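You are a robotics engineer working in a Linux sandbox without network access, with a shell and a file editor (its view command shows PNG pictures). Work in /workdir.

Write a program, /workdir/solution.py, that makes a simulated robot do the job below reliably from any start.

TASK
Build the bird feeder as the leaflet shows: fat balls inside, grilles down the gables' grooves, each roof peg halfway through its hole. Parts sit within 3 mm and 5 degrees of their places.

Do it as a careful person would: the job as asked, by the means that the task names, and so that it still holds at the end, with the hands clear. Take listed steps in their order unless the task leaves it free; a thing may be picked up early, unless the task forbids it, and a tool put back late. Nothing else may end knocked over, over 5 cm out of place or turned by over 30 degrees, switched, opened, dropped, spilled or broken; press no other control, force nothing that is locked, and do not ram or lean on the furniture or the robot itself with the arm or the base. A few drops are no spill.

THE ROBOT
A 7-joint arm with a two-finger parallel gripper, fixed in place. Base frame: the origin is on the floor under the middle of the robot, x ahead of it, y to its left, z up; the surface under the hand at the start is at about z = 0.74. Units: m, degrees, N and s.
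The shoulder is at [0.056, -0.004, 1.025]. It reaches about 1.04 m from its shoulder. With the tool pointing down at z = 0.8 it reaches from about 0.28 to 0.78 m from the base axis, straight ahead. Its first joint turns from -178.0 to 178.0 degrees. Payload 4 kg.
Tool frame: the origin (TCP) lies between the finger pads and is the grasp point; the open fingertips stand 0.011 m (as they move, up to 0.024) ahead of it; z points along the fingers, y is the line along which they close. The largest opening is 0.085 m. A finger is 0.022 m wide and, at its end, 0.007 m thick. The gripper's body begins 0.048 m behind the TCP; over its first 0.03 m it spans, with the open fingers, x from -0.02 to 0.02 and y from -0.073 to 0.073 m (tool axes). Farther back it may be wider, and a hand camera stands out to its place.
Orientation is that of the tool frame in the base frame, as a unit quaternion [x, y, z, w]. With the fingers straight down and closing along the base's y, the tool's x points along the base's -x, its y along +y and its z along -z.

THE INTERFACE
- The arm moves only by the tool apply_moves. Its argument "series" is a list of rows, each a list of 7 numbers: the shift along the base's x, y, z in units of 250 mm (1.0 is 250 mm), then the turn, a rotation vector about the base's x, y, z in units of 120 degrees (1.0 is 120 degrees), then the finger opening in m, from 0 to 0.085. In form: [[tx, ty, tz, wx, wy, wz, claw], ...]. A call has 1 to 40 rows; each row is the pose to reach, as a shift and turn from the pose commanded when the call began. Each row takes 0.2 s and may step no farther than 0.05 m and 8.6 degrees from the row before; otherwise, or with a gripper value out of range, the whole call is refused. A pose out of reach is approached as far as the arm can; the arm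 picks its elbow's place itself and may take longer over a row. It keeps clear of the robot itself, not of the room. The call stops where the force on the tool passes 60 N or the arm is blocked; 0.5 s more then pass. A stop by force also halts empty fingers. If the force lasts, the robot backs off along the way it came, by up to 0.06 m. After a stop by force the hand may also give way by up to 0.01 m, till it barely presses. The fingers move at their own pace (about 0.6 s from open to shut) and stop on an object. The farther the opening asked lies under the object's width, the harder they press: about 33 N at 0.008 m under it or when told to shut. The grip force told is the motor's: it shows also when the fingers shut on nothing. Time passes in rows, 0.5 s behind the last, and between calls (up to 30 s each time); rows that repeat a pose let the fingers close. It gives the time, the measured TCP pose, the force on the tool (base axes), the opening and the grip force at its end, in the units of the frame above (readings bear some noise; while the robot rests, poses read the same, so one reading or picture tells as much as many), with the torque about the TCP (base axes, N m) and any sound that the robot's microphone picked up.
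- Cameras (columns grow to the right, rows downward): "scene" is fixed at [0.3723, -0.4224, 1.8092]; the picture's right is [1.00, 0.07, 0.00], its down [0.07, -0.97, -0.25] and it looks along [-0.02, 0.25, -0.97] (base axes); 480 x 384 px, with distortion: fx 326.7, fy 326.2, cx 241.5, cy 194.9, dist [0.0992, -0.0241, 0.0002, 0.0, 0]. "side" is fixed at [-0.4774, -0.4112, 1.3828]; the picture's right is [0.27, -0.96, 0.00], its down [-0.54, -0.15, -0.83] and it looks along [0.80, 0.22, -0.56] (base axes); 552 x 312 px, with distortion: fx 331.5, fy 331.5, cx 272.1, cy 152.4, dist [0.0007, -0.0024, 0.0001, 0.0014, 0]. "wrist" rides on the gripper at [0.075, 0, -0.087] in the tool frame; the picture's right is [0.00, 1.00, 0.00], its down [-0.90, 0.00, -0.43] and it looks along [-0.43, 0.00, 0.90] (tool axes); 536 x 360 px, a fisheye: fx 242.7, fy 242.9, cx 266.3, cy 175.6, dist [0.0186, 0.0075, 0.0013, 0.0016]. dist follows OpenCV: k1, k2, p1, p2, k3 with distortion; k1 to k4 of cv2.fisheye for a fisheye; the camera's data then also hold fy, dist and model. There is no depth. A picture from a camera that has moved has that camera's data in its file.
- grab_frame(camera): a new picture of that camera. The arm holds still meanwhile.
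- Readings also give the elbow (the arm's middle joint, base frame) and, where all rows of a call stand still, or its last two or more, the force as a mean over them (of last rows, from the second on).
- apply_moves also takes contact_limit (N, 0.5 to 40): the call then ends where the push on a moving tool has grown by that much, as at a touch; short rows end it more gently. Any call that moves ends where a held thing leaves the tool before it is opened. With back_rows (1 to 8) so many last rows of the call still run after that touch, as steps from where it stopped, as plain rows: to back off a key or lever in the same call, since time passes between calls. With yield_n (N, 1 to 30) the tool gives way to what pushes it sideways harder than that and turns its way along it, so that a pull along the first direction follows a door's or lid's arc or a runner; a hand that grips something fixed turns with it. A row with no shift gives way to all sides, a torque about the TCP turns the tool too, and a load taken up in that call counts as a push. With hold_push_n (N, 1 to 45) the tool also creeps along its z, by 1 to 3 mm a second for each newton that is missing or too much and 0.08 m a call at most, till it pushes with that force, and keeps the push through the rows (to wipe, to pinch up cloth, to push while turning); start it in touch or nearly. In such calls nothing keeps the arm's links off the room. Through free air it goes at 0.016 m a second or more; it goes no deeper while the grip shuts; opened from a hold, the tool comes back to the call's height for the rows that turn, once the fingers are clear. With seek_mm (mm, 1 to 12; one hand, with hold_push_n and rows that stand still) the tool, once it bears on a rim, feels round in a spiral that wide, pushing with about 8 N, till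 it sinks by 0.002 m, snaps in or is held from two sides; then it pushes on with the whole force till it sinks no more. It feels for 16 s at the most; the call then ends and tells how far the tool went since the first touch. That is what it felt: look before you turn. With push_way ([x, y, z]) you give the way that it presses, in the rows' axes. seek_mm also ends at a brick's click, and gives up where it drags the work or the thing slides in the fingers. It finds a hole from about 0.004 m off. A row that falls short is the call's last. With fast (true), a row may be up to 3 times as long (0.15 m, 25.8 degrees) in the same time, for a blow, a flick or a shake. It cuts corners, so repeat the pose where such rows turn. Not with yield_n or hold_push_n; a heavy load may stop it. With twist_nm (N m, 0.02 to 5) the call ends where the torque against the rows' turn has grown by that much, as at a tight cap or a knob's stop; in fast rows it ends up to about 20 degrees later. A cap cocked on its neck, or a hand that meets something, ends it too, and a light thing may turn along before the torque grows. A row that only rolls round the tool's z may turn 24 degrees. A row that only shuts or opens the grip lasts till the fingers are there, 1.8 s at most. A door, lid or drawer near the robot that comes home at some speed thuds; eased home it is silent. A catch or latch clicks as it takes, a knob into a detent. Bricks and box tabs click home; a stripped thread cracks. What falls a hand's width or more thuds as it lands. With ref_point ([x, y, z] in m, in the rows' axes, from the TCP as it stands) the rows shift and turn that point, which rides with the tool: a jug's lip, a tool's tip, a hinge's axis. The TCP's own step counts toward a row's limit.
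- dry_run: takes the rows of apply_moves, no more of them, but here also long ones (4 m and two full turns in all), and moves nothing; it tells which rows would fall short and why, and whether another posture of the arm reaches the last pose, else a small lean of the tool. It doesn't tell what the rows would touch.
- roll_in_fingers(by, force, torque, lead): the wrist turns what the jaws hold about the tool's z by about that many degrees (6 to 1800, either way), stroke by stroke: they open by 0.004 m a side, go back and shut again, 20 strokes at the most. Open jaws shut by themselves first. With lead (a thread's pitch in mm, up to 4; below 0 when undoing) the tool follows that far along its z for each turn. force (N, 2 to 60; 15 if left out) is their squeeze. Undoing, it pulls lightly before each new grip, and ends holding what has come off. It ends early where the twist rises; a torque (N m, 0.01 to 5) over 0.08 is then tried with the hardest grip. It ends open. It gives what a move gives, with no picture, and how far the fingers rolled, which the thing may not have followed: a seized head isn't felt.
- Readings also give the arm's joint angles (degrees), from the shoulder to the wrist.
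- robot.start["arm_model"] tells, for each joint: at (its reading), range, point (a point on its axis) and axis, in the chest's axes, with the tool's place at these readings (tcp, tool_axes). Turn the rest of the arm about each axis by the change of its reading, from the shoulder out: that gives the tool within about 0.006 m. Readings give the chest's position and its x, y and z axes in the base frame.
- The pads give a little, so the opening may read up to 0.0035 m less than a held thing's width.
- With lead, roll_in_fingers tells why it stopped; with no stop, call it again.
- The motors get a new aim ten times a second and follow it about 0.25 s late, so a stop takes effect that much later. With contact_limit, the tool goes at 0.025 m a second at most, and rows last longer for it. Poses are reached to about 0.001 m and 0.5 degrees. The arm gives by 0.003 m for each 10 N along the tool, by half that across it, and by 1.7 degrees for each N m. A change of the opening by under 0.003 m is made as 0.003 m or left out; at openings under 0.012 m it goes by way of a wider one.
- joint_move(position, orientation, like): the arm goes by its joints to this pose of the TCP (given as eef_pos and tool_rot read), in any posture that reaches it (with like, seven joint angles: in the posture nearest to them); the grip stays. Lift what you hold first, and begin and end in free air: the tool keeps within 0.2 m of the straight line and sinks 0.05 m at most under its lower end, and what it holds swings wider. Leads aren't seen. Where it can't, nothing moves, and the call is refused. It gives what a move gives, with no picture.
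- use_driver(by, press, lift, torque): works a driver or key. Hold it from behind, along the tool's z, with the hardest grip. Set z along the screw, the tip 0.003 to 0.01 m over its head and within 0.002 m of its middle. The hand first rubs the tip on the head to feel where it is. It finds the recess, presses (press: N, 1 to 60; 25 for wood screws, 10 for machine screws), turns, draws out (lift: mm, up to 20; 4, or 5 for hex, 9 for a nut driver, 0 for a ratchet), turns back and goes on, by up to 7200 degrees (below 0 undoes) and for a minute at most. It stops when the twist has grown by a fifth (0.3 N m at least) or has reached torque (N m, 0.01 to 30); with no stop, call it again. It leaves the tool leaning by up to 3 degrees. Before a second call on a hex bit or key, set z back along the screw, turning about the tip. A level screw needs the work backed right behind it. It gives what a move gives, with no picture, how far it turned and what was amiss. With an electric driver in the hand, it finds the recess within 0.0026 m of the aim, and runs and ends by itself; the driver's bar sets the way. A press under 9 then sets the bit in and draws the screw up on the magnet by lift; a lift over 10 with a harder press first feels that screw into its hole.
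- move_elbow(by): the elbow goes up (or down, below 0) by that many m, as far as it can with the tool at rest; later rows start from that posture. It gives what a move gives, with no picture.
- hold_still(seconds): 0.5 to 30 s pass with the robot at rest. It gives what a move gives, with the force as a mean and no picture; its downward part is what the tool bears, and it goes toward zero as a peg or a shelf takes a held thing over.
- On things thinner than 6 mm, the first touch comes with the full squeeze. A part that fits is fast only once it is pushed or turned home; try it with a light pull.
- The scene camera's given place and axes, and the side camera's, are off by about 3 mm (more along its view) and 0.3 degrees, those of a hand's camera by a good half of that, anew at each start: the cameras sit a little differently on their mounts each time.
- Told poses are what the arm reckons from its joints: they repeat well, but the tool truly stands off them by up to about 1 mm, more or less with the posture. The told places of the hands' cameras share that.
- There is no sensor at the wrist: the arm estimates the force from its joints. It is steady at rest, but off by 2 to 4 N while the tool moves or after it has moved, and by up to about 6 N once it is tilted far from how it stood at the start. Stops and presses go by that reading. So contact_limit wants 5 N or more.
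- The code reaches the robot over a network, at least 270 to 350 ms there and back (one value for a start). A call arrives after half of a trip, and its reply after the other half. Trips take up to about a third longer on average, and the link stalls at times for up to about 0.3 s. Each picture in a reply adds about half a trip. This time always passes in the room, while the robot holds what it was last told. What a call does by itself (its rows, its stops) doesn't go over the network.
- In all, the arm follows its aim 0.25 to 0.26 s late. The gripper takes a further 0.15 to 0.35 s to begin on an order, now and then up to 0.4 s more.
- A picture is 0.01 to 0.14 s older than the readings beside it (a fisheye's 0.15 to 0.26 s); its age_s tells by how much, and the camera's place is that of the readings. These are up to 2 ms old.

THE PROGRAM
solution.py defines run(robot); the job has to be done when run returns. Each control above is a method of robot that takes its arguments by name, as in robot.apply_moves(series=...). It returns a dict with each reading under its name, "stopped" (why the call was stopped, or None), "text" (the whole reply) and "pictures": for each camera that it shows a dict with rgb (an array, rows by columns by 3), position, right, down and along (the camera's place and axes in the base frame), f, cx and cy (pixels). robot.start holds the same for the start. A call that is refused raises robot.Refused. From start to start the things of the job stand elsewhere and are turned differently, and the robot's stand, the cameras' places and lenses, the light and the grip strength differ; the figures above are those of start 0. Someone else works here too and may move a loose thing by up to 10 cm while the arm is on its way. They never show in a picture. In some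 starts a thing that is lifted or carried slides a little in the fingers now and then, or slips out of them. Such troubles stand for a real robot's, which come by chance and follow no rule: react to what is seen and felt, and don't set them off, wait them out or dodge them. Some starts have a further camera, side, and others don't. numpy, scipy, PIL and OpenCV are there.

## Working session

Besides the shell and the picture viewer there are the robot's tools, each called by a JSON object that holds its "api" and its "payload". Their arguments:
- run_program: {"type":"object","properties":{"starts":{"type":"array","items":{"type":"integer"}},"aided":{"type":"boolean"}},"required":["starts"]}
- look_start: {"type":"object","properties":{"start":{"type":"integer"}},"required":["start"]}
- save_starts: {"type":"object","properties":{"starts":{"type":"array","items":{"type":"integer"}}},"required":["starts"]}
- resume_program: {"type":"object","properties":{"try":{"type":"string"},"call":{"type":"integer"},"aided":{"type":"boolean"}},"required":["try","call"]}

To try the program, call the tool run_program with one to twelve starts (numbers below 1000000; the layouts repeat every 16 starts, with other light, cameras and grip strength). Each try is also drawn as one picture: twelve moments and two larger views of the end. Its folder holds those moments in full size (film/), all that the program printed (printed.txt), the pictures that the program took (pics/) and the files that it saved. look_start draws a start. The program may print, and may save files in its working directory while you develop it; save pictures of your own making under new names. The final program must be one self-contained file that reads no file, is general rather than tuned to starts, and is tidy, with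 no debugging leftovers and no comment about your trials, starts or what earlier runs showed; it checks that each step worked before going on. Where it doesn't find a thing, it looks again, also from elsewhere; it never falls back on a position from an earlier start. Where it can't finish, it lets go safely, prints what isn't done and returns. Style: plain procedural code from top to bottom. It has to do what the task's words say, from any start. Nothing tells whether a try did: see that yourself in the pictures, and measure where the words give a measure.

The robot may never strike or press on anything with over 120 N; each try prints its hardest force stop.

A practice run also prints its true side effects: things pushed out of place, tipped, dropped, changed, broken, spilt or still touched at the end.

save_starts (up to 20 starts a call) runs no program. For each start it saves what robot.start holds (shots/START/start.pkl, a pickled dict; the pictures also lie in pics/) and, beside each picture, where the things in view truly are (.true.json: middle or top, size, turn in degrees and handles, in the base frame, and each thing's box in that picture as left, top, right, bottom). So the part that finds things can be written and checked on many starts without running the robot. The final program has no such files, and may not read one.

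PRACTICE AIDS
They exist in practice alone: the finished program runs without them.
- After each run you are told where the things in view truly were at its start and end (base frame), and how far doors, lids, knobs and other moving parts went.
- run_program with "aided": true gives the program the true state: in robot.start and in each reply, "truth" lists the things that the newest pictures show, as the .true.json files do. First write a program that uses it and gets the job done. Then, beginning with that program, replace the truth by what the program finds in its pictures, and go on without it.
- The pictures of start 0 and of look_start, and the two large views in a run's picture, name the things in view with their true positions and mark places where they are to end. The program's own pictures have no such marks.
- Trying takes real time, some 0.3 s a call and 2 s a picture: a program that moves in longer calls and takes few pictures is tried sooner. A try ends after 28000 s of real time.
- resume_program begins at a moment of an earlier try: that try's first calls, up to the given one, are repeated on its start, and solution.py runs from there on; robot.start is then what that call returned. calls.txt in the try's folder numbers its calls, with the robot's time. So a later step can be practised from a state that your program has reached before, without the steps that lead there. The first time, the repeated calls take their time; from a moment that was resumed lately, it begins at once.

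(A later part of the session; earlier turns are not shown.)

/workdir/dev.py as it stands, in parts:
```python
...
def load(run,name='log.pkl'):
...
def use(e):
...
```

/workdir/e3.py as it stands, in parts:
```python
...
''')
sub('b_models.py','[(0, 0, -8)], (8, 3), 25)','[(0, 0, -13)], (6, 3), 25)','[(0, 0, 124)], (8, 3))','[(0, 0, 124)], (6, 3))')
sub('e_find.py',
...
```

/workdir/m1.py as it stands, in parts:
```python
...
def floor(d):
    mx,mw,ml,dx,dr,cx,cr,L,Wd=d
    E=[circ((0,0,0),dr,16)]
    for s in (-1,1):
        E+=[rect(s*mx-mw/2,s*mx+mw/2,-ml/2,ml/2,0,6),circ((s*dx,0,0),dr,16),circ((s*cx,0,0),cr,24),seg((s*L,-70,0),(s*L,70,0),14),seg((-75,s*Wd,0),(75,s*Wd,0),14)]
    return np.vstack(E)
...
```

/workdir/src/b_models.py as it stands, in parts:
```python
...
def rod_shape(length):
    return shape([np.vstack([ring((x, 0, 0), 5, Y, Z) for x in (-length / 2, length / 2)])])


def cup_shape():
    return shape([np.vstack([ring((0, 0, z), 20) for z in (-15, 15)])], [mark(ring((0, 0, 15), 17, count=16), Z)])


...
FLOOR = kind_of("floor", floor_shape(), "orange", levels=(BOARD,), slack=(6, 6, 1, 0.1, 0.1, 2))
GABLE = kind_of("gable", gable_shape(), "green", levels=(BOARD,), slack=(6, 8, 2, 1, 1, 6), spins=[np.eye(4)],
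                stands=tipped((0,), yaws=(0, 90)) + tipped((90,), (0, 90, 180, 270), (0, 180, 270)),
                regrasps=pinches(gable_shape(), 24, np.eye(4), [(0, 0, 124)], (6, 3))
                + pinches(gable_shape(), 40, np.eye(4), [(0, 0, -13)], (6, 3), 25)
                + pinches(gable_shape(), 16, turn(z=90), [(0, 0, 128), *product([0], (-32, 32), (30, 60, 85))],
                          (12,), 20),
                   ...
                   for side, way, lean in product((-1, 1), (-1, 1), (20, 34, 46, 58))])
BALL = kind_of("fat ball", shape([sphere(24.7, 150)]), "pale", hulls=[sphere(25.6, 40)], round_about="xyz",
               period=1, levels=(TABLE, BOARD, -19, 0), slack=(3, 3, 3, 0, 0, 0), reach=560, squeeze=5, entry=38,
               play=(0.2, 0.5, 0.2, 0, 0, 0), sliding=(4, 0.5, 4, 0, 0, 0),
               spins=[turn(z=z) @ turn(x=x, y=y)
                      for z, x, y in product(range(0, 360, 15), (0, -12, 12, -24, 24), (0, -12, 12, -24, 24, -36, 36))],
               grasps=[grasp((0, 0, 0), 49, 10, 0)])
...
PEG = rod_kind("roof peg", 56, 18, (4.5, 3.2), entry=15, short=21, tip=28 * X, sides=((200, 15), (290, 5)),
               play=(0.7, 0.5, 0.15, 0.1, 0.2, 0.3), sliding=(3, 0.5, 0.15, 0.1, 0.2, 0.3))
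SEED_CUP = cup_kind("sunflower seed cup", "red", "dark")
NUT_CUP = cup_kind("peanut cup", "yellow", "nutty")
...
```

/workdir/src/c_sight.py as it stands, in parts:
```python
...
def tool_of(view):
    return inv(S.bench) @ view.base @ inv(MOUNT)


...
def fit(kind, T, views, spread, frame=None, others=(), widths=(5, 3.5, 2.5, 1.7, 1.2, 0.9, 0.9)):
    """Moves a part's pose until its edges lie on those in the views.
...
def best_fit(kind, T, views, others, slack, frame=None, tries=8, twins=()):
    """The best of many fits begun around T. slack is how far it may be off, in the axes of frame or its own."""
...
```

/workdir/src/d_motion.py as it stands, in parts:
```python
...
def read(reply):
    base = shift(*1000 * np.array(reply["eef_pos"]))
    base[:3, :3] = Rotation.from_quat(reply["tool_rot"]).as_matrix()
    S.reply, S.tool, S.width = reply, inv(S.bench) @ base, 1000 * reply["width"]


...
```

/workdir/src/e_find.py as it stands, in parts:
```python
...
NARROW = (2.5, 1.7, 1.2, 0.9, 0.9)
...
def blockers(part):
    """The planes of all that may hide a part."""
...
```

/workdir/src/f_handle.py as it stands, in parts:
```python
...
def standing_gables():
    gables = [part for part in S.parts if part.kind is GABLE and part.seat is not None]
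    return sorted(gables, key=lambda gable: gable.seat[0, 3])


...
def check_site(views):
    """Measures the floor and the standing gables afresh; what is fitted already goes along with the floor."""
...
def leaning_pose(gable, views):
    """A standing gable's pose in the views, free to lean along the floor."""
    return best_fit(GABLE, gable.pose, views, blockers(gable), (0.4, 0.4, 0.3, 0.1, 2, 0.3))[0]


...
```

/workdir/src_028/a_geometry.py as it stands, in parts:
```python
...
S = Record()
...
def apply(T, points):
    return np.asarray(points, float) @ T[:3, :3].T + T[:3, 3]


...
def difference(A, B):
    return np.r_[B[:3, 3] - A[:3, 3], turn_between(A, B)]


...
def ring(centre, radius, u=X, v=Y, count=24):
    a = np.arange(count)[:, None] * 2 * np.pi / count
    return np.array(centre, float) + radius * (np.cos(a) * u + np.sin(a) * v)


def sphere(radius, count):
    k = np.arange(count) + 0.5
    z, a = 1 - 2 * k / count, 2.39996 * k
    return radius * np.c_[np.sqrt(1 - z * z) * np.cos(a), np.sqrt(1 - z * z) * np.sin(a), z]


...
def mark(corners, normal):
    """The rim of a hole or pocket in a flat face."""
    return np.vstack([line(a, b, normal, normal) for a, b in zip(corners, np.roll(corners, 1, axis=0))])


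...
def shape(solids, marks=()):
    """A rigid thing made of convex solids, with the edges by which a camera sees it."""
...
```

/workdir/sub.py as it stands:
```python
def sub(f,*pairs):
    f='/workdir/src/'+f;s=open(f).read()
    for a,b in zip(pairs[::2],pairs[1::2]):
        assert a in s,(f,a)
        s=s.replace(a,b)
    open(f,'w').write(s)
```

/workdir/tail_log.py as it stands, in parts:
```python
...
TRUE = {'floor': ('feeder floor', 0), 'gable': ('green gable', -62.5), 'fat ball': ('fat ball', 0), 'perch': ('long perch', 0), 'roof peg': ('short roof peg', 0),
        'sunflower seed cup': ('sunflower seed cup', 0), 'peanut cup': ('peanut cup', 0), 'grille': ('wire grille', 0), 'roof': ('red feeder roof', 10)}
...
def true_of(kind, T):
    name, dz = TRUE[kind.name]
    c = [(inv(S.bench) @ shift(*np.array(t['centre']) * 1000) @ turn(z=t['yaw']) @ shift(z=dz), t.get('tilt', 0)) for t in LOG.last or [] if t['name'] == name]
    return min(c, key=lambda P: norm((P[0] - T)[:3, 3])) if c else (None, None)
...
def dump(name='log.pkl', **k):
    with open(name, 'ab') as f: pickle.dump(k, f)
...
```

View /workdir/v/o.png

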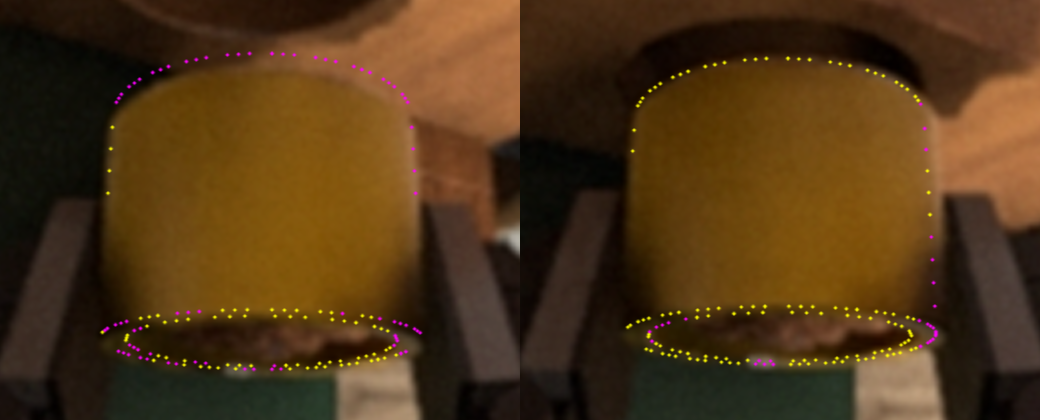

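```bash
cd /workdir; cat > t_chamfer.py <<'E'
from dev import *
def note(*a): pass
cases=[]
for d in sorted(glob.glob('runs/025*')+glob.glob('runs/030*')):
    L=load(d[5:]);prev=None
    for e in L:
        h=e['held']
        if h is not None and h!=prev and 'cup' in e['parts'][h][0]:
            use(e);T=tool_of(e['view'])@S.grip;P,t=true_of(S.held.kind,T)
            if P is not None and norm((P-T)[:3,3])<1.8 and t<2: cases.append(e)
        prev=h
print(len(cases))
pickle.dump([{k:v for k,v in e.items() if k!='view'} for e in cases],open('cupcases.pkl','wb'))
for name,rings in dict(plain=((-15,20),(15,20)),c1=((-15,19),(-14,20),(15,20)),c15=((-15,18.5),(-13.5,20),(15,20)),c2=((-15,18),(-13,20),(15,20)),c3=((-15,17),(-12,20),(15,20)),taper=((-15,19),(15,20)),taper2=((-15,18.3),(15,20.3))).items():
    form=shape([np.vstack([ring((0,0,z),r) for z,r in rings])],[mark(ring((0,0,15),17,count=16),Z)]);out=[]
    SEED_CUP.shape=NUT_CUP.shape=form
    for e in cases:
        use(e);k=S.held.kind;v=e['view'];tool=tool_of(v);o=blockers(S.held)
        p,s=fit(k,tool@S.grip,[v],np.add(k.play,0.01),tool,o,NARROW);q,b=best_fit(k,tool@S.grip,[v],o,k.sliding,tool,14)
        out.append(np.r_[s,b,difference(S.grip,inv(tool)@q)[[0,2,4]],b>1.15*s+0.03])
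    out=np.array(out);print(name,out.mean(0).round(2),out[:,2:5].std(0).round(2))
E
python t_chamfer.py
```

```text
25
plain [ 0.6   0.64 -1.75  1.58 -0.03  0.08] [0.99 0.93 1.59]
c1 [ 0.65  0.64 -0.68  0.37  0.49  0.  ] [0.68 0.67 1.43]
c15 [ 0.65  0.64 -0.16 -0.21  0.75  0.  ] [0.57 0.62 1.38]
c2 [ 0.64  0.64  0.37 -0.81  1.01  0.  ] [0.48 0.61 1.32]
c3 [ 0.6   0.62  1.44 -2.04  1.5   0.  ] [0.59 0.86 1.21]
taper [ 0.63  0.63 -0.39 -0.04  0.47  0.04] [0.56 0.7  1.37]
taper2 [ 0.62  0.62  0.21 -0.76  0.85  0.04] [0.53 0.71 1.16]
```

```bash
cd /workdir; cat > /tmp/e.py <<'E'
from sub import sub
sub('b_models.py','''    return shape([np.vstack([ring((0, 0, z), 20) for z in (-15, 15)])], [mark(ring((0, 0, 15), 17, count=16), Z)])''',
'''    body = np.vstack([ring((0, 0, z), radius) for z, radius in ((-15, 18.6), (-13.6, 20), (15, 20))])
    return shape([body], [mark(ring((0, 0, 15), 17, count=16), Z)])''')
E
PYTHONPATH=. python /tmp/e.py; cat > t_bias.py <<'E'
from dev import *
import collections
def note(*a): pass
cases=collections.defaultdict(list)
for d in sorted(glob.glob('runs/025*')+glob.glob('runs/030*')):
    L=load(d[5:]);prev=None
    for e in L:
        h=e['held']
        if h is not None and h!=prev:
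            use(e);T=tool_of(e['view'])@S.grip;P,t=true_of(S.held.kind,T)
            if P is not None and norm((P-T)[:3,3])<2.2 and S.held.kind.sliding: cases[S.held.kind.name].append(e)
        prev=h
def test(name):
    out=[]
    for e in cases[name]:
        use(e);k=S.held.kind;v=e['view'];tool=tool_of(v);o=blockers(S.held)
        p,s=fit(k,tool@S.grip,[v],np.add(k.play,0.01),tool,o,NARROW);q,b=best_fit(k,tool@S.grip,[v],o,k.sliding,tool,14)
        out.append(np.r_[s,b,difference(S.grip,inv(tool)@q)[[0,2,4]],b>1.15*s+0.03,difference(S.grip,inv(tool)@p)[[0,2,4]]])
    out=np.array(out);print(name,len(out),np.median(out,0).round(2),out[:,5].sum(),out[:,2:5].std(0).round(2))
for name in cases: test(name)
for r in (24.3,24.0):
    BALL.shape=shape([sphere(r,150)]);print(r);test('fat ball')
for L,c in ((55,0),(56,1),(56,1.5)):
    PEG.shape=shape([np.vstack([ring((s*x,0,0),r,Y,Z) for s in (-1,1) for x,r in ((L/2,5-c),(L/2-c-0.01,5))])]);print(L,c);test('roof peg')
E
python t_bias.py
```

```text
gable 35 [ 0.7   0.7  -0.18  0.31  0.09  0.   -0.2   0.24  0.03] 0.0 [0.53 0.45 0.2 ]
fat ball 54 [ 0.54  0.57 -0.99  1.04 -0.    0.   -0.18  0.14 -0.  ] 3.0 [0.52 0.58 0.  ]
perch 31 [ 0.7   0.71  1.1  -2.27 -1.24  0.    0.08 -0.34 -0.08] 0.0 [3.51 1.76 3.53]
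sunflower seed cup 20 [ 0.67  0.66 -0.01 -0.55  0.05  0.   -0.14 -0.11 -0.02] 0.0 [0.82 1.07 2.93]
peanut cup 15 [ 0.64  0.64 -0.71  0.27  0.41  0.   -0.22 -0.12 -0.01] 1.0 [0.78 0.71 1.62]
roof 17 [ 0.55  0.56 -0.09 -0.46 -0.27  0.   -0.1  -0.33  0.01] 0.0 [0.37 0.64 0.44]
roof peg 26 [ 0.58  0.64 -1.3   0.11  0.65  0.   -1.03  0.04  0.09] 1.0 [0.49 0.12 0.24]
24.3
fat ball 54 [ 0.53  0.56  0.24 -0.49 -0.    0.    0.01 -0.08 -0.  ] 0.0 [0.51 0.53 0.  ]
24.0
fat ball 54 [ 0.48  0.55  1.13 -1.67 -0.    0.    0.18 -0.19  0.  ] 5.0 [0.52 0.53 0.  ]
55 0
roof peg 26 [ 0.63  0.66 -1.05 -0.03  0.27  0.   -0.91 -0.    0.03] 0.0 [0.5  0.14 0.25]
56 1
roof peg 26 [ 0.62  0.64 -0.79 -0.17 -0.27  0.   -0.79 -0.06 -0.1 ] 0.0 [0.49 0.15 0.2 ]
56 1.5
roof peg 26 [ 0.58  0.6  -0.66 -0.32 -0.44  0.   -0.61 -0.11 -0.15] 0.0 [0.48 0.14 0.22]
```

```bash
cd /workdir; cat > /tmp/e.py <<'E'
from sub import sub
sub('b_models.py','''    return shape([np.vstack([ring((x, 0, 0), 5, Y, Z) for x in (-length / 2, length / 2)])])''',
'''    rims = product((-1, 1), ((length / 2, 4), (length / 2 - 1, 5)))
    return shape([np.vstack([ring((side * x, 0, 0), radius, Y, Z) for side, (x, radius) in rims])])''',
'sphere(24.7, 150)','sphere(24.4, 150)')
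E
PYTHONPATH=. python /tmp/e.py; cat > t_peg2.py <<'E'
from dev import *
import re
def note(*a): pass
rows=[]
for d in sorted(glob.glob('runs/025*')+glob.glob('runs/030*')):
    L=load(d[5:])
    for m in re.finditer(r'\[\d+/(\d+)\] FITTED roof peg.*?TRUE \[\s*(\S+)',open(d+'/log.txt').read()):
        n=int(m[1]);e=L[n-1];use(e);views=[L[n-2]['view'],e['view']];sg=np.sign(float(m[2]))
        S.floor_measured=e['floor_measured']
        part=next(p for p in S.parts if p.kind is PEG and p.seat is not None and np.sign(p.seat[0,3])==sg)
        others=blockers(part);res=[]
        pose=best_fit(PEG,part.pose,views,others,np.minimum(PEG.slack,2.5))[0];pose,sup=fit(PEG,pose,views,np.add(np.minimum(PEG.slack,2.5),0.02),pose,others,NARROW)
        check_site(views);part.pose=pose;g=standing_gables()[int(sg>0)]
        h1=apply(g.pose,125*Z)[0];lp=leaning_pose(g,views);h2=apply(lp,125*Z)[0]
        P,_=true_of(PEG,pose);F,_=true_of(FLOOR,np.eye(4));G,t=true_of(GABLE,g.pose)
        f=S.floor.pose[0,3];ft=F[0,3] if F is not None else np.nan
        r=[pose[0,3]-f-88*sg,P[0,3]-ft-88*sg,h1-f-88*sg,h2-f-88*sg,(G[0,3]-ft-88*sg) if G is not None else np.nan,t,f-ft,sup]
        rows.append(r);print(d[5:8],d[-4:],int(sg),'peg %.1f true %.1f | hole %.1f lean-fit %.1f true mid %.1f tilt %s | floor err %.1f sup %.2f'%tuple(r))
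r=np.array(rows,float);print('peg err',np.nanmean(r[:,0]-r[:,1]),np.nanstd(r[:,0]-r[:,1]))
E
python t_peg2.py
```

```text
   gable [ 1.01  0.17 -0.02 -0.    0.16  0.22] 0.59
   gable [ 0.5  -0.12  0.31  0.    0.08  0.04] 0.38
025 t608 -1 peg 1.7 true 1.7 | hole 1.2 lean-fit 1.2 true mid 0.3 tilt 1 | floor err 0.7 sup 0.70
site [ 0.    0.12 -0.12  0.    0.01  0.06] 0.75 121
   gable [-0.15 -0.32  0.21  0.01 -0.04 -0.02] 0.61
   gable [-0.14 -0.3   0.18  0.01 -0.01  0.29] 0.63
025 t608 1 peg 0.1 true 0.4 | hole -0.3 lean-fit -0.4 true mid -0.3 tilt 0 | floor err 0.6 sup 0.73
   gable [ 0.26 -0.3   0.12  0.01  0.05  0.02] 0.6
   gable [ 0.55 -0.49  0.4   0.01  0.09  0.06] 0.39
025 t609 -1 peg 0.9 true 0.3 | hole 0.3 lean-fit 0.4 true mid 0.3 tilt 0 | floor err -0.4 sup 0.75
site [ 0.6   0.19 -0.08  0.    0.01  0.08] 0.76 113
   gable [0.   0.05 0.12 0.   0.01 0.04] 0.59
   gable [-0.12 -0.32  0.12  0.01 -0.09  0.01] 0.63
025 t609 1 peg -1.1 true -1.0 | hole -0.3 lean-fit -0.3 true mid 0.4 tilt 0 | floor err 0.7 sup 0.71
   gable [ 1.18  0.27 -0.11 -0.    0.2  -0.01] 0.59
   gable [ 0.54  0.26  0.31 -0.    0.09  0.03] 0.38
025 t610 -1 peg -0.4 true 0.0 | hole 1.5 lean-fit 1.7 true mid 1.0 tilt 1 | floor err 0.6 sup 0.76
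site [-0.02  0.53 -0.05  0.    0.   -0.02] 0.76 118
   gable [ 0.26  0.2   0.02 -0.    0.04  0.05] 0.62
   gable [ 0.1   0.49  0.14 -0.    0.06 -0.06] 0.65
025 t610 1 peg 0.4 true -0.0 | hole 0.2 lean-fit 0.3 true mid -0.0 tilt 0 | floor err 0.5 sup 0.71
   gable [-0.1  -0.33  0.21  0.01 -0.    0.  ] 0.54
   gable [ 0.33  0.17  0.16 -0.    0.05  0.04] 0.31
025 t611 -1 peg -0.4 true -0.4 | hole -0.1 lean-fit -0.1 true mid -0.4 tilt 0 | floor err 0.0 sup 0.54
site [-0.32  0.08 -0.09  0.    0.    0.14] 0.73 120
   gable [-0.03 -0.25  0.18  0.   -0.01 -0.02] 0.48
   gable [-0.54 -0.48  0.14  0.01 -0.05  0.01] 0.56
025 t611 1 peg -0.4 true -0.3 | hole -0.6 lean-fit -0.7 true mid -1.0 tilt 0 | floor err -0.4 sup 0.57
site [ 0.16  0.51 -0.15 -0.    0.01  0.04] 0.77 88
   gable [ 0.15 -0.26  0.1   0.    0.02  0.03] 0.45
   gable [-0.69 -0.66  0.33  0.01 -0.09  0.06] 0.51
025 t611 1 peg -0.3 true -0.3 | hole -0.9 lean-fit -1.0 true mid -1.0 tilt 0 | floor err 0.1 sup 0.58
   gable [-0.45  0.16  0.14  0.   -0.08  0.09] 0.66
   gable [ 0.85  0.57  0.36 -0.01  0.14  0.08] 0.51
025 t612 -1 peg 0.7 true 1.0 | hole -0.7 lean-fit -0.7 true mid -0.4 tilt 0 | floor err 0.5 sup 0.80
site [-0.14  0.01 -0.21  0.    0.01 -0.04] 0.72 122
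   gable [-0.45  0.43  0.25 -0.01 -0.06  0.06] 0.66
   gable [ 0.49  0.14  0.05 -0.    0.12 -0.01] 0.73
025 t612 1 peg 0.6 true 1.1 | hole 0.7 lean-fit 0.7 true mid 1.1 tilt 0 | floor err 0.6 sup 0.79
   gable [ 0.33  0.55 -0.01 -0.01  0.06 -0.01] 0.59
   gable [ 0.31  0.37  0.13 -0.    0.05  0.05] 0.42
025 t613 -1 peg 0.2 true 0.0 | hole 0.6 lean-fit 0.6 true mid 0.0 tilt 0 | floor err -0.9 sup 0.75
site [-0.39  0.16 -0.02  0.    0.    0.14] 0.67 123
   gable [-0.17  0.62  0.14 -0.01 -0.03 -0.04] 0.53
   gable [ 0.26  0.44  0.23 -0.    0.1  -0.01] 0.66
025 t613 1 peg -0.7 true -1.0 | hole 0.6 lean-fit 0.7 true mid 0.0 tilt 0 | floor err -1.1 sup 0.71
   gable [-0.62  0.14  0.21  0.   -0.08 -0.02] 0.62
   gable [ 0.61 -0.53  0.45  0.01  0.1   0.04] 0.43
025 t614 -1 peg -1.9 true -1.8 | hole -0.8 lean-fit -0.9 true mid -0.4 tilt 0 | floor err 0.2 sup 0.77
site [-0.22  0.16 -0.05  0.    0.    0.08] 0.75 121
   gable [-0.01  0.35  0.1  -0.    0.01  0.15] 0.6
   gable [ 0.35 -0.37  0.15  0.01  0.06  0.07] 0.62
025 t614 1 peg -0.7 true -0.3 | hole 0.5 lean-fit 0.5 true mid 1.1 tilt 0 | floor err -0.2 sup 0.73
   gable [0.52 0.27 0.19 0.   0.1  0.08] 0.62
   gable [ 0.44 -0.75  0.36  0.01  0.07  0.05] 0.4
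025 t615 -1 peg -0.6 true 0.3 | hole 0.5 lean-fit 0.5 true mid 0.3 tilt 0 | floor err 1.3 sup 0.78
site [ 0.04 -0.54 -0.07  0.    0.01  0.01] 0.78 119
   gable [-0.08  0.53  0.07 -0.01 -0.01  0.06] 0.63
   gable [-0.27 -0.15 -0.07  0.   -0.   -0.  ] 0.66
025 t615 1 peg 0.3 true 0.4 | hole -0.5 lean-fit -0.5 true mid -1.0 tilt 0 | floor err 1.0 sup 0.75
   gable [ 0.44 -1.09  0.2   0.02  0.06  0.1 ] 0.57
   gable [ 0.23 -0.81  0.3   0.01  0.04  0.05] 0.44
025 t616 -1 peg -0.5 true -0.4 | hole 0.5 lean-fit 0.5 true mid 0.3 tilt 0 | floor err -0.3 sup 0.61
site [ 0.06  0.17 -0.09  0.    0.01 -0.03] 0.67 123
   gable [ 0.06 -0.42  0.16  0.01  0.01 -0.08] 0.52
   gable [ 0.37 -0.38  0.09  0.01  0.12 -0.06] 0.55
025 t616 1 peg -1.0 true -1.0 | hole 0.6 lean-fit 0.6 true mid 0.4 tilt 0 | floor err -0.3 sup 0.66
   gable [ 0.21  0.56  0.27 -0.    0.04  0.06] 0.58
   gable [ 0.38 -0.09  0.28  0.    0.07  0.04] 0.49
025 t618 -1 peg -1.2 true -1.0 | hole 0.2 lean-fit 0.2 true mid 0.0 tilt 0 | floor err 0.0 sup 0.73
site [-0.19  0.94 -0.09  0.    0.01 -0.08] 0.71 116
   gable [ 0.54 -0.27 -0.07  0.    0.09 -0.05] 0.58
   gable [-0.76  0.44  0.42 -0.   -0.23  0.11] 0.65
025 t618 1 peg -0.1 true 0.0 | hole -1.4 lean-fit -1.3 true mid -1.0 tilt 1 | floor err -0.4 sup 0.69
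   gable [ 1.09  0.24  0.22 -0.    0.16  0.05] 0.55
   gable [ 0.33  0.1   0.2  -0.    0.05  0.06] 0.34
025 t619 -1 peg 0.8 true 1.0 | hole 1.4 lean-fit 1.6 true mid 0.0 tilt 1 | floor err 0.9 sup 0.62
site [ 0.41  0.03 -0.12  0.    0.01  0.04] 0.73 115
   gable [-0.25  0.58  0.14 -0.01 -0.04 -0.06] 0.49
   gable [ 0.21 -0.16 -0.06  0.    0.02  0.05] 0.56
025 t619 1 peg -1.8 true -2.0 | hole 0.2 lean-fit 0.3 true mid -0.0 tilt 0 | floor err 1.0 sup 0.64
   gable [-0.12  0.41 -0.08 -0.   -0.01  0.04] 0.59
   gable [ 0.02 -0.35  0.09  0.01  0.01  0.05] 0.4
030 1000 -1 peg 0.3 true 1.0 | hole -0.2 lean-fit -0.3 true mid 0.3 tilt 0 | floor err 0.1 sup 0.67
site [-0.26  0.62 -0.1   0.    0.01  0.01] 0.77 118
   gable [ 0.39  0.22 -0.11 -0.    0.07 -0.03] 0.58
   gable [-0.6   0.42  0.4  -0.   -0.13  0.12] 0.62
030 1000 1 peg -0.4 true -0.3 | hole -1.0 lean-fit -1.0 true mid -0.3 tilt 0 | floor err -0.0 sup 0.64
   gable [ 1.86 -0.94 -0.33  0.02  0.29 -0.1 ] 0.53
   gable [ 0.25 -0.25  0.21  0.    0.04  0.07] 0.35
030 1001 -1 peg 0.2 true 1.0 | hole 2.4 lean-fit 2.6 true mid 1.0 tilt 1 | floor err 1.4 sup 0.67
site [ 0.2  -0.   -0.11  0.    0.01  0.01] 0.7 115
   gable [-0.33  0.39  0.24 -0.01 -0.05 -0.  ] 0.51
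   gable [ 0.35 -0.12 -0.03  0.01  0.08  0.01] 0.56
030 1001 1 peg -1.4 true -1.0 | hole 0.5 lean-fit 0.5 true mid 1.0 tilt 0 | floor err 1.0 sup 0.65
   gable [ 0.88  0.2   0.13 -0.    0.14  0.1 ] 0.57
   gable [ 0.23  0.13  0.12 -0.    0.04  0.06] 0.34
030 1002 -1 peg -1.0 true -1.0 | hole 1.2 lean-fit 1.3 true mid 1.0 tilt 1 | floor err 0.6 sup 0.54
site [ 0.02  0.31 -0.08  0.    0.01  0.01] 0.77 119
   gable [-0.01  0.56  0.1  -0.01 -0.   -0.03] 0.5
   gable [ 0.35  0.24 -0.01  0.    0.1  -0.  ] 0.56
030 1002 1 peg 0.5 true 1.0 | hole 0.6 lean-fit 0.6 true mid 1.0 tilt 0 | floor err 0.4 sup 0.58
   gable [-0.43 -0.45  0.08  0.01 -0.07  0.14] 0.54
   gable [ 0.15 -0.18  0.1   0.    0.02  0.04] 0.38
030 1003 -1 peg -1.0 true -1.0 | hole -0.5 lean-fit -0.6 true mid 0.0 tilt 0 | floor err -0.3 sup 0.66
site [ 0.26  0.14 -0.12  0.    0.01  0.01] 0.72 122
   gable [ 0.23 -0.27  0.08  0.    0.03 -0.07] 0.5
   gable [-0.26 -0.23  0.08  0.01 -0.05 -0.01] 0.56
030 1003 1 peg -1.3 true -1.0 | hole -0.3 lean-fit -0.3 true mid -0.0 tilt 0 | floor err -0.4 sup 0.66
   gable [ 0.62  0.27  0.17 -0.    0.1   0.11] 0.62
   gable [ 0.21 -0.21  0.13  0.    0.03  0.06] 0.45
030 1004 -1 peg -0.9 true -0.4 | hole 0.7 lean-fit 0.8 true mid 0.3 tilt 1 | floor err 0.3 sup 0.72
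site [-0.17  0.56 -0.09  0.    0.01  0.03] 0.75 122
   gable [ 0.06  0.16  0.08 -0.    0.01 -0.06] 0.59
   gable [ 0.19  0.36  0.   -0.    0.05  0.08] 0.6
030 1004 1 peg 0.1 true 0.4 | hole 0.2 lean-fit 0.3 true mid 0.4 tilt 0 | floor err -0.1 sup 0.74
   gable [ 1.37 -0.08 -0.26  0.    0.21  0.12] 0.59
   gable [ 0.17  0.16  0.14 -0.    0.04  0.05] 0.43
030 1005 -1 peg 2.1 true 2.4 | hole 1.7 lean-fit 1.7 true mid 1.0 tilt 1 | floor err 0.5 sup 0.66
site [ 0.19  0.21 -0.14  0.    0.01  0.05] 0.68 113
   gable [-0.06  0.13  0.18 -0.   -0.01  0.01] 0.48
   gable [ 0.17  0.16 -0.19  0.    0.06  0.04] 0.58
030 1005 1 peg -2.9 true -1.7 | hole 0.2 lean-fit 0.2 true mid 1.1 tilt 0 | floor err 0.9 sup 0.71
site [ 0.36  0.65 -0.11 -0.    0.01  0.07] 0.75 86
   gable [ 0.37 -0.07 -0.14  0.    0.06 -0.05] 0.43
   gable [ 0.11 -0.07 -0.02  0.    0.02  0.02] 0.5
030 1005 1 peg -2.8 true -1.7 | hole 0.1 lean-fit 0.0 true mid 1.1 tilt 0 | floor err 1.1 sup 0.71
site [ 0.32 -0.08 -0.21  0.    0.01  0.01] 0.61 177
   gable [-0.04  0.47 -0.02 -0.01 -0.    0.05] 0.5
   gable [ 0.16  0.36 -0.23 -0.01 -0.01 -0.09] 0.58
030 1005 1 peg -2.8 true -1.7 | hole 0.1 lean-fit 0.0 true mid 1.1 tilt 0 | floor err 1.1 sup 0.76
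site [ 0.36  0.29 -0.17  0.    0.01  0.03] 0.69 124
   gable [ 0.19  0.08  0.09 -0.    0.03 -0.03] 0.47
   gable [ 0.19  0.12 -0.13  0.    0.05  0.  ] 0.6
030 1005 1 peg -2.9 true -1.7 | hole 0.2 lean-fit 0.3 true mid 1.1 tilt 0 | floor err 1.1 sup 0.72
site [ 0.51  0.68 -0.12 -0.    0.01  0.06] 0.75 88
   gable [ 0.13 -0.14  0.03  0.    0.02 -0.07] 0.41
   gable [ 0.04 -0.08 -0.07  0.    0.02  0.08] 0.53
030 1005 1 peg -2.6 true -1.7 | hole -0.0 lean-fit 0.1 true mid 1.1 tilt 0 | floor err 1.3 sup 0.69
   gable [ 0.98 -0.31 -0.21  0.01  0.16  0.04] 0.55
   gable [-0.04 -0.51  0.09  0.01  0.    0.03] 0.4
030 1007 -1 peg -0.2 true -0.4 | hole 1.4 lean-fit 1.4 true mid 0.3 tilt 1 | floor err -0.1 sup 0.70
site [-0.41  0.01 -0.09  0.    0.01  0.01] 0.56 117
   gable [ 0.12  0.    0.07  0.    0.02 -0.03] 0.48
   gable [-0.03 -0.26  0.12  0.01  0.04  0.02] 0.53
030 1007 1 peg -1.9 true -1.7 | hole 0.1 lean-fit 0.1 true mid -0.3 tilt 0 | floor err 0.0 sup 0.65
   gable [ 1.43 -0.12 -0.06  0.    0.22  0.08] 0.54
   gable [ 0.32  0.14  0.2  -0.    0.05  0.06] 0.35
030 1008 -1 peg -0.3 true 0.3 | hole 1.8 lean-fit 1.9 true mid 1.7 tilt 1 | floor err 0.8 sup 0.65
site [ 0.39  0.16 -0.14  0.    0.01  0.01] 0.74 122
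   gable [-0.37  0.46  0.23 -0.01 -0.05 -0.04] 0.49
   gable [ 0.39 -0.27 -0.06  0.01  0.08  0.03] 0.54
030 1008 1 peg 0.1 true 0.4 | hole 0.5 lean-fit 0.5 true mid 0.4 tilt 0 | floor err 0.8 sup 0.68
peg err -0.27983334105629065 0.4069399438021722
```

```bash
cd /workdir; grep -n "grille" runs/030*1008/log.txt | cut -c1-150 | head -44; sed -n '/===== sunflower/,/TROUBLE/p' runs/030*1008/log.txt | cut -c1-150; grep "found sunfl\|candidate sunfl" runs/030*1008/log.txt | cut -c1-150 | head -12
```

```text
29:[28/13]  candidate grille [-271.68 -36.05 17.81 0.7 -1.95 0.11] 1.0 0.56 True
30:[28/13]  candidate grille [-271.69 -36.03 17.79 0.72 -1.94 0.11] 0.98 0.56 True
31:[28/13]  candidate grille [-291.52 -89.88 15.49 -0.95 -0.49 5.77] 0.96 0.3 True
32:[28/13]  candidate grille [-213.84 -95.74 28.49 12.97 2.02 169.29] 0.9 0.26 True
33:[28/13]  candidate grille [-167.63 10.27 16.32 -1.47 -0.89 89.82] 0.88 0.18 True
34:[28/13]  candidate grille [-208.11 -96.84 16.56 -0.97 3.5 170.] 0.86 0.29 True
35:[28/13]  candidate grille [-271.32 -32.65 16.24 4.3  0.37 1.84] 0.82 0.44 True
36:[28/13] found grille [-271.68 -36.05 17.81 0.7 -1.95 0.11] vs truth [0.6 0.4 1.8] yaw 0 tilt 0
37:[28/13]  candidate grille [-291.52 -89.88 15.49 -0.95 -0.49 5.77] 1.0 0.3 True
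38:[28/13]  candidate grille [-213.84 -95.74 28.49 12.97 2.02 169.29] 0.93 0.26 True
39:[28/13]  candidate grille [-208.11 -96.84 16.56 -0.97 3.5 170.] 0.9 0.29 True
40:[28/13]  candidate grille [-167.7 10.24 16.33 -1.51 -0.98 89.86] 0.89 0.17 True
41:[28/13]  candidate grille [-228.2 -86.67 15.37 1.19 -0.14 3.98] 0.83 0.3 True
42:[28/13]  candidate grille [204.81 -155.6 16.74 -8.77 -0.38 1.15] 0.81 0.24 True
43:[28/13]  candidate grille [-214.45 9.22 28.66 9.75 -10.53 -0.5] 0.81 0.21 True
45:[43/20]  candidate grille [-165.31 -44.96 4.27 -2.19 -2.59 92.3] 1.0 0.21 True
46:[43/20]  candidate grille [-233.3 -88.3  3.54 1.36 -0.8  2.34] 0.97 0.31 True
47:[43/20]  candidate grille [-274.11 -87.09 3.7 -3.42 2.23 4.71] 0.85 0.39 True
48:[43/20]  candidate grille [-165.3 -45.  4.23 -1.84 -3.02 92.28] 0.81 0.22 True
49:[43/20]  candidate grille [286.53 222.21 16.92 3.8 3.29 90.84] 0.81 0.6 False
50:[43/20]  candidate grille [97.24 -167.66 15.5 -6.59 -0.08 7.07] 0.81 0.28 True
51:[43/20]  candidate grille [254.05 -159.17 4.  -7.59 0.18 0.26] 0.81 0.43 True
55:[64/28]  candidate grille [-195.51 -114.58 3.64 -1.87 -0.36 165.42] 1.0 0.33 True
56:[64/28]  candidate grille [260.11 288.66 40.61 1.25 3.15 105.98] 0.98 0.36 False
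57:[64/28]  candidate grille [-212.34 -79.72 39.59 -0.73 -1.4 -0.97] 0.92 0.31 True
58:[64/28]  candidate grille [-186.34 -104.47 39.92 -2.78 2.29 165.31] 0.91 0.33 True
59:[64/28]  candidate grille [16.62 182.18 15.72 -16.2 3.34 156.94] 0.85 0.28 False
60:[64/28]  candidate grille [187.28 261.83 27.25 -1.44 10. -8.61] 0.84 0.5 False
61:[64/28]  candidate grille [120.34 -154.96 40.97 -1.02 3.16 118.41] 0.84 0.16 True
377:[392/106] ===== grille [0. 31. 40.] call 392 real 771 cpu 113 clock 798.0
379:[397/108] located grille [-272.99 -36.47 15.29 0.02 0.  0.01] 0.61 0.66 vs truth [-0.7 -0.1 -0.7] yaw -0 tilt 0
396:[429/115] located grille [0.81 29.13 39.43 0.12 -0.05 0.26] 0.58 0.53 vs truth [-1.2 0.2 -0.6] yaw 0 tilt 0
400:[429/115] FITTED grille 0.6 0.3 TRUE [2. 29. 40.] yaw 0 tilt 0 floor [1.3 -1.4 0.]
402:[429/115] ===== grille [0. -31. 40.] call 429 real 832 cpu 116 clock 873.3
403:[443/122]  candidate grille [-167.75 2.11 4.33 -3.54 -2.68 90.12] 1.0 0.27 True
404:[443/122]  candidate grille [-167.11 2.23 4.64 -2.52 -2.73 90.12] 0.89 0.24 True
405:[443/122]  candidate grille [-167.35 2.09 4.74 -3.65 -2.12 89.7] 0.85 0.28 True
406:[443/122]  candidate grille [-171.33 -68.36 39.09 -3.08 -2.35 90.18] 0.72 0.18 True
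407:[443/122]  candidate grille [-271.63 -89.45 4.62 0.19 0.89 176.26] 0.7 0.29 True
408:[443/122]  candidate grille [-223.71 -89.03 3.49 3.15 0.78 3.39] 0.69 0.34 True
409:[443/122]  candidate grille [-268.94 -90.68 5.27 2.23 -2.48 0.82] 0.68 0.42 True
412:[463/130]  candidate grille [-160.72 -94.85 38.68 0.74 3.23 168.53] 1.0 0.27 True
413:[463/130]  candidate grille [290.43 194.62 65.59 3.77 3.57 105.48] 0.98 0.36 False
414:[463/130]  candidate grille [-283.96 -100.38 38.78 -0.25 -3.72 179.43] 0.98 0.22 True
[323/85] ===== sunflower seed cup [-132. 0. 5.] call 323 real 648 cpu 88 clock 648.0
[327/87]  loose [138.78 147.46 22.79 10.69 30.11 -8.57] 0.07 plain 0.07
[327/87] located sunflower seed cup [138.34 147.19 15.61 0.71 1.46 3.71] 0.07 0.09 vs truth [500.5 117.9 24.6] yaw -50 tilt 0
[327/87] TROUBLE the sunflower seed cup isn't where it was
[64/28]  candidate sunflower seed cup [-25.16 196.96 17.88 -16.48 43.91 75.31] 1.0 0.23 False
[64/28]  candidate sunflower seed cup [-15.95 206.94 3.46 -12.1 48.36 81.14] 0.98 0.28 False
[64/28]  candidate sunflower seed cup [205.41 169.67 -21.56 -38.21 46.84 90.81] 0.95 0.68 False
[64/28]  candidate sunflower seed cup [209.75 141.63 14.65 94.18 89.75 -52.83] 0.91 0.39 True
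[64/28]  candidate sunflower seed cup [171.68 165.57 -15.12 -37.95 48.49 94.47] 0.89 0.7 False
[64/28]  candidate sunflower seed cup [-363.79 31.71 -11.6  9.73 -2.84 -125.56] 0.86 0.55 True
[64/28]  candidate sunflower seed cup [140.21 139.05 25.4 -34.29 54.01 99.89] 0.84 0.68 True
[64/28] found sunflower seed cup [140.21 139.05 25.4 -55.23 2.1 -1.1] vs truth [502.4 109.8 34.4] yaw -56 tilt 0
[335/90]  candidate sunflower seed cup [153.57 170. 12.95 64.28 59.84 -74.55] 1.0 0.35 False
[335/90]  candidate sunflower seed cup [205.15 167.75 20.41 -70.87 79.31 60.13] 0.93 0.29 False
[335/90]  candidate sunflower seed cup [183.11 171.88 15.35 -66.5 69.28 68.92] 0.9 0.37 False
[335/90]  candidate sunflower seed cup [172.98 -267.23 -19.07 22.33 40.1 -113.99] 0.86 0.5 True
```

```bash
cd /workdir; cat t_survey.py | head -30; for d in runs/02[2-8]* runs/030*; do n=$(grep -m1 "=====" $d/log.txt | sed 's/.*\/\([0-9]*\)\].*/\1/'); [ "$n" != 13 ] && echo -n "$(basename $d):$n:$(sed '/=====/q' $d/log.txt | grep found | grep -v '/13\]' | sed 's/.*found //; s/ \[.*//' | tr '\n' ',') "; done; echo; ls -d runs/02[2-8]* runs/030* | wc -l
```

```text
exec(open('dev.py').read())
quiet='-v' not in sys.argv
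def note(*a):
    if not (quiet and 'candidate' in a[0]): print('  ',*a)
for run in [a for a in sys.argv[1:] if a!='-v']:
    L=load('008_start'+run)[:13];use(L[-1]);V=[e['view'] for e in L]
    LOG.last=[t for e in L for t in e['truth']]
    S.floor,S.held=part_of(FLOOR),None;S.parts=[S.floor]+[part_of(k) for k,_ in LEAFLET]
    S.floor.pose=calibrate(FLOOR,np.eye(4),V);S.racks=[];t=time.time()
    if quiet: note=lambda *a:None
    for kind in (ROOF, GABLE, GRILLE, PERCH, BALL, PEG, SEED_CUP, NUT_CUP):
        identify(kind,V[:8])
        S.racks += [points for part in S.parts if part.kind is kind and part.pose is not None for points in placed(part.pose, kind.rack)]
    o=[]
    for p in S.parts[1:]:
        if p.pose is None: o.append(p.kind.name[-5:]+':None');continue
        P,tl=true_of(p.kind,p.pose)
        d=norm((P-p.pose)[:3,3]) if P is not None else 99
        o.append(f'{p.kind.name[-5:]}:{d:.0f}'+(f'/{np.degrees(np.arccos(p.pose[2,2]))-tl:.0f}' if p.kind.filling and P is not None else ''))
    print(run,f'{time.time()-t:.0f}s',' '.join(o))
026_start719:28:peanut cup, 028_start815:28:peanut cup, 030_start1007:28:peanut cup, 030_start1008:28:perch,perch,fat ball,fat ball,fat ball,roof peg,roof peg,sunflower seed cup,peanut cup, 
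90
```

```bash
cd /workdir && ls && ls src && wc -l src/*.py
```

```text
build.py
cam.py
cupcases.pkl
dev.py
drops.py
dsum.py
e1.py
e2.py
e3.py
e4.py
enderr.py
fall_new.py
final.py
final_err.py
fitdev.py
grille_set.pkl
grille_set2.pkl
lg.sh
lint.py
m1.py
m2.py
m3.py
m4.py
m5.py
mkresume.py
moves.py
moves2.py
nogrip.py
pics
runs
shots
slides.py
solution.py
solution_029.py
src
src_023
src_026
src_028
start0
sub.py
summ.py
t1.py
t10.py
t2.py
t3.py
t4.py
t5.py
t6.py
t7.py
t8.py
t9.py
t_bench.py
t_bias.py
t_chamfer.py
t_col.py
t_cups.py
t_fall.py
t_fall2.py
t_fall3.py
t_fit.py
t_fit2.py
t_g.py
t_g3.py
t_g4.py
t_g5.py
t_grille.py
t_grille2.py
t_grips.py
t_gset.py
t_leaf.py
t_mesh.py
t_peg.py
t_peg2.py
t_rack.py
t_regrasp.py
t_route.py
t_search.py
t_sup.py
t_survey.py
t_time.py
t_v1.py
t_v2.py
t_v3.py
t_why.py
t_why2.py
t_why3.py
t_why4.py
t_zoom.py
tail_data.py
tail_dropdata.py
tail_droptest.py
tail_exp1.py
tail_exp2.py
tail_log.py
tail_resume.py
tr.py
v
vs.py
x1.py
x2.py
x3.py
x4.py
x5.py
xlib.py
a_geometry.py
b_models.py
c_sight.py
d_motion.py
e_find.py
f_handle.py
g_run.py
  144 src/a_geometry.py
  197 src/b_models.py
  436 src/c_sight.py
  187 src/d_motion.py
  197 src/e_find.py
  409 src/f_handle.py
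  142 src/g_run.py
 1712 total
```

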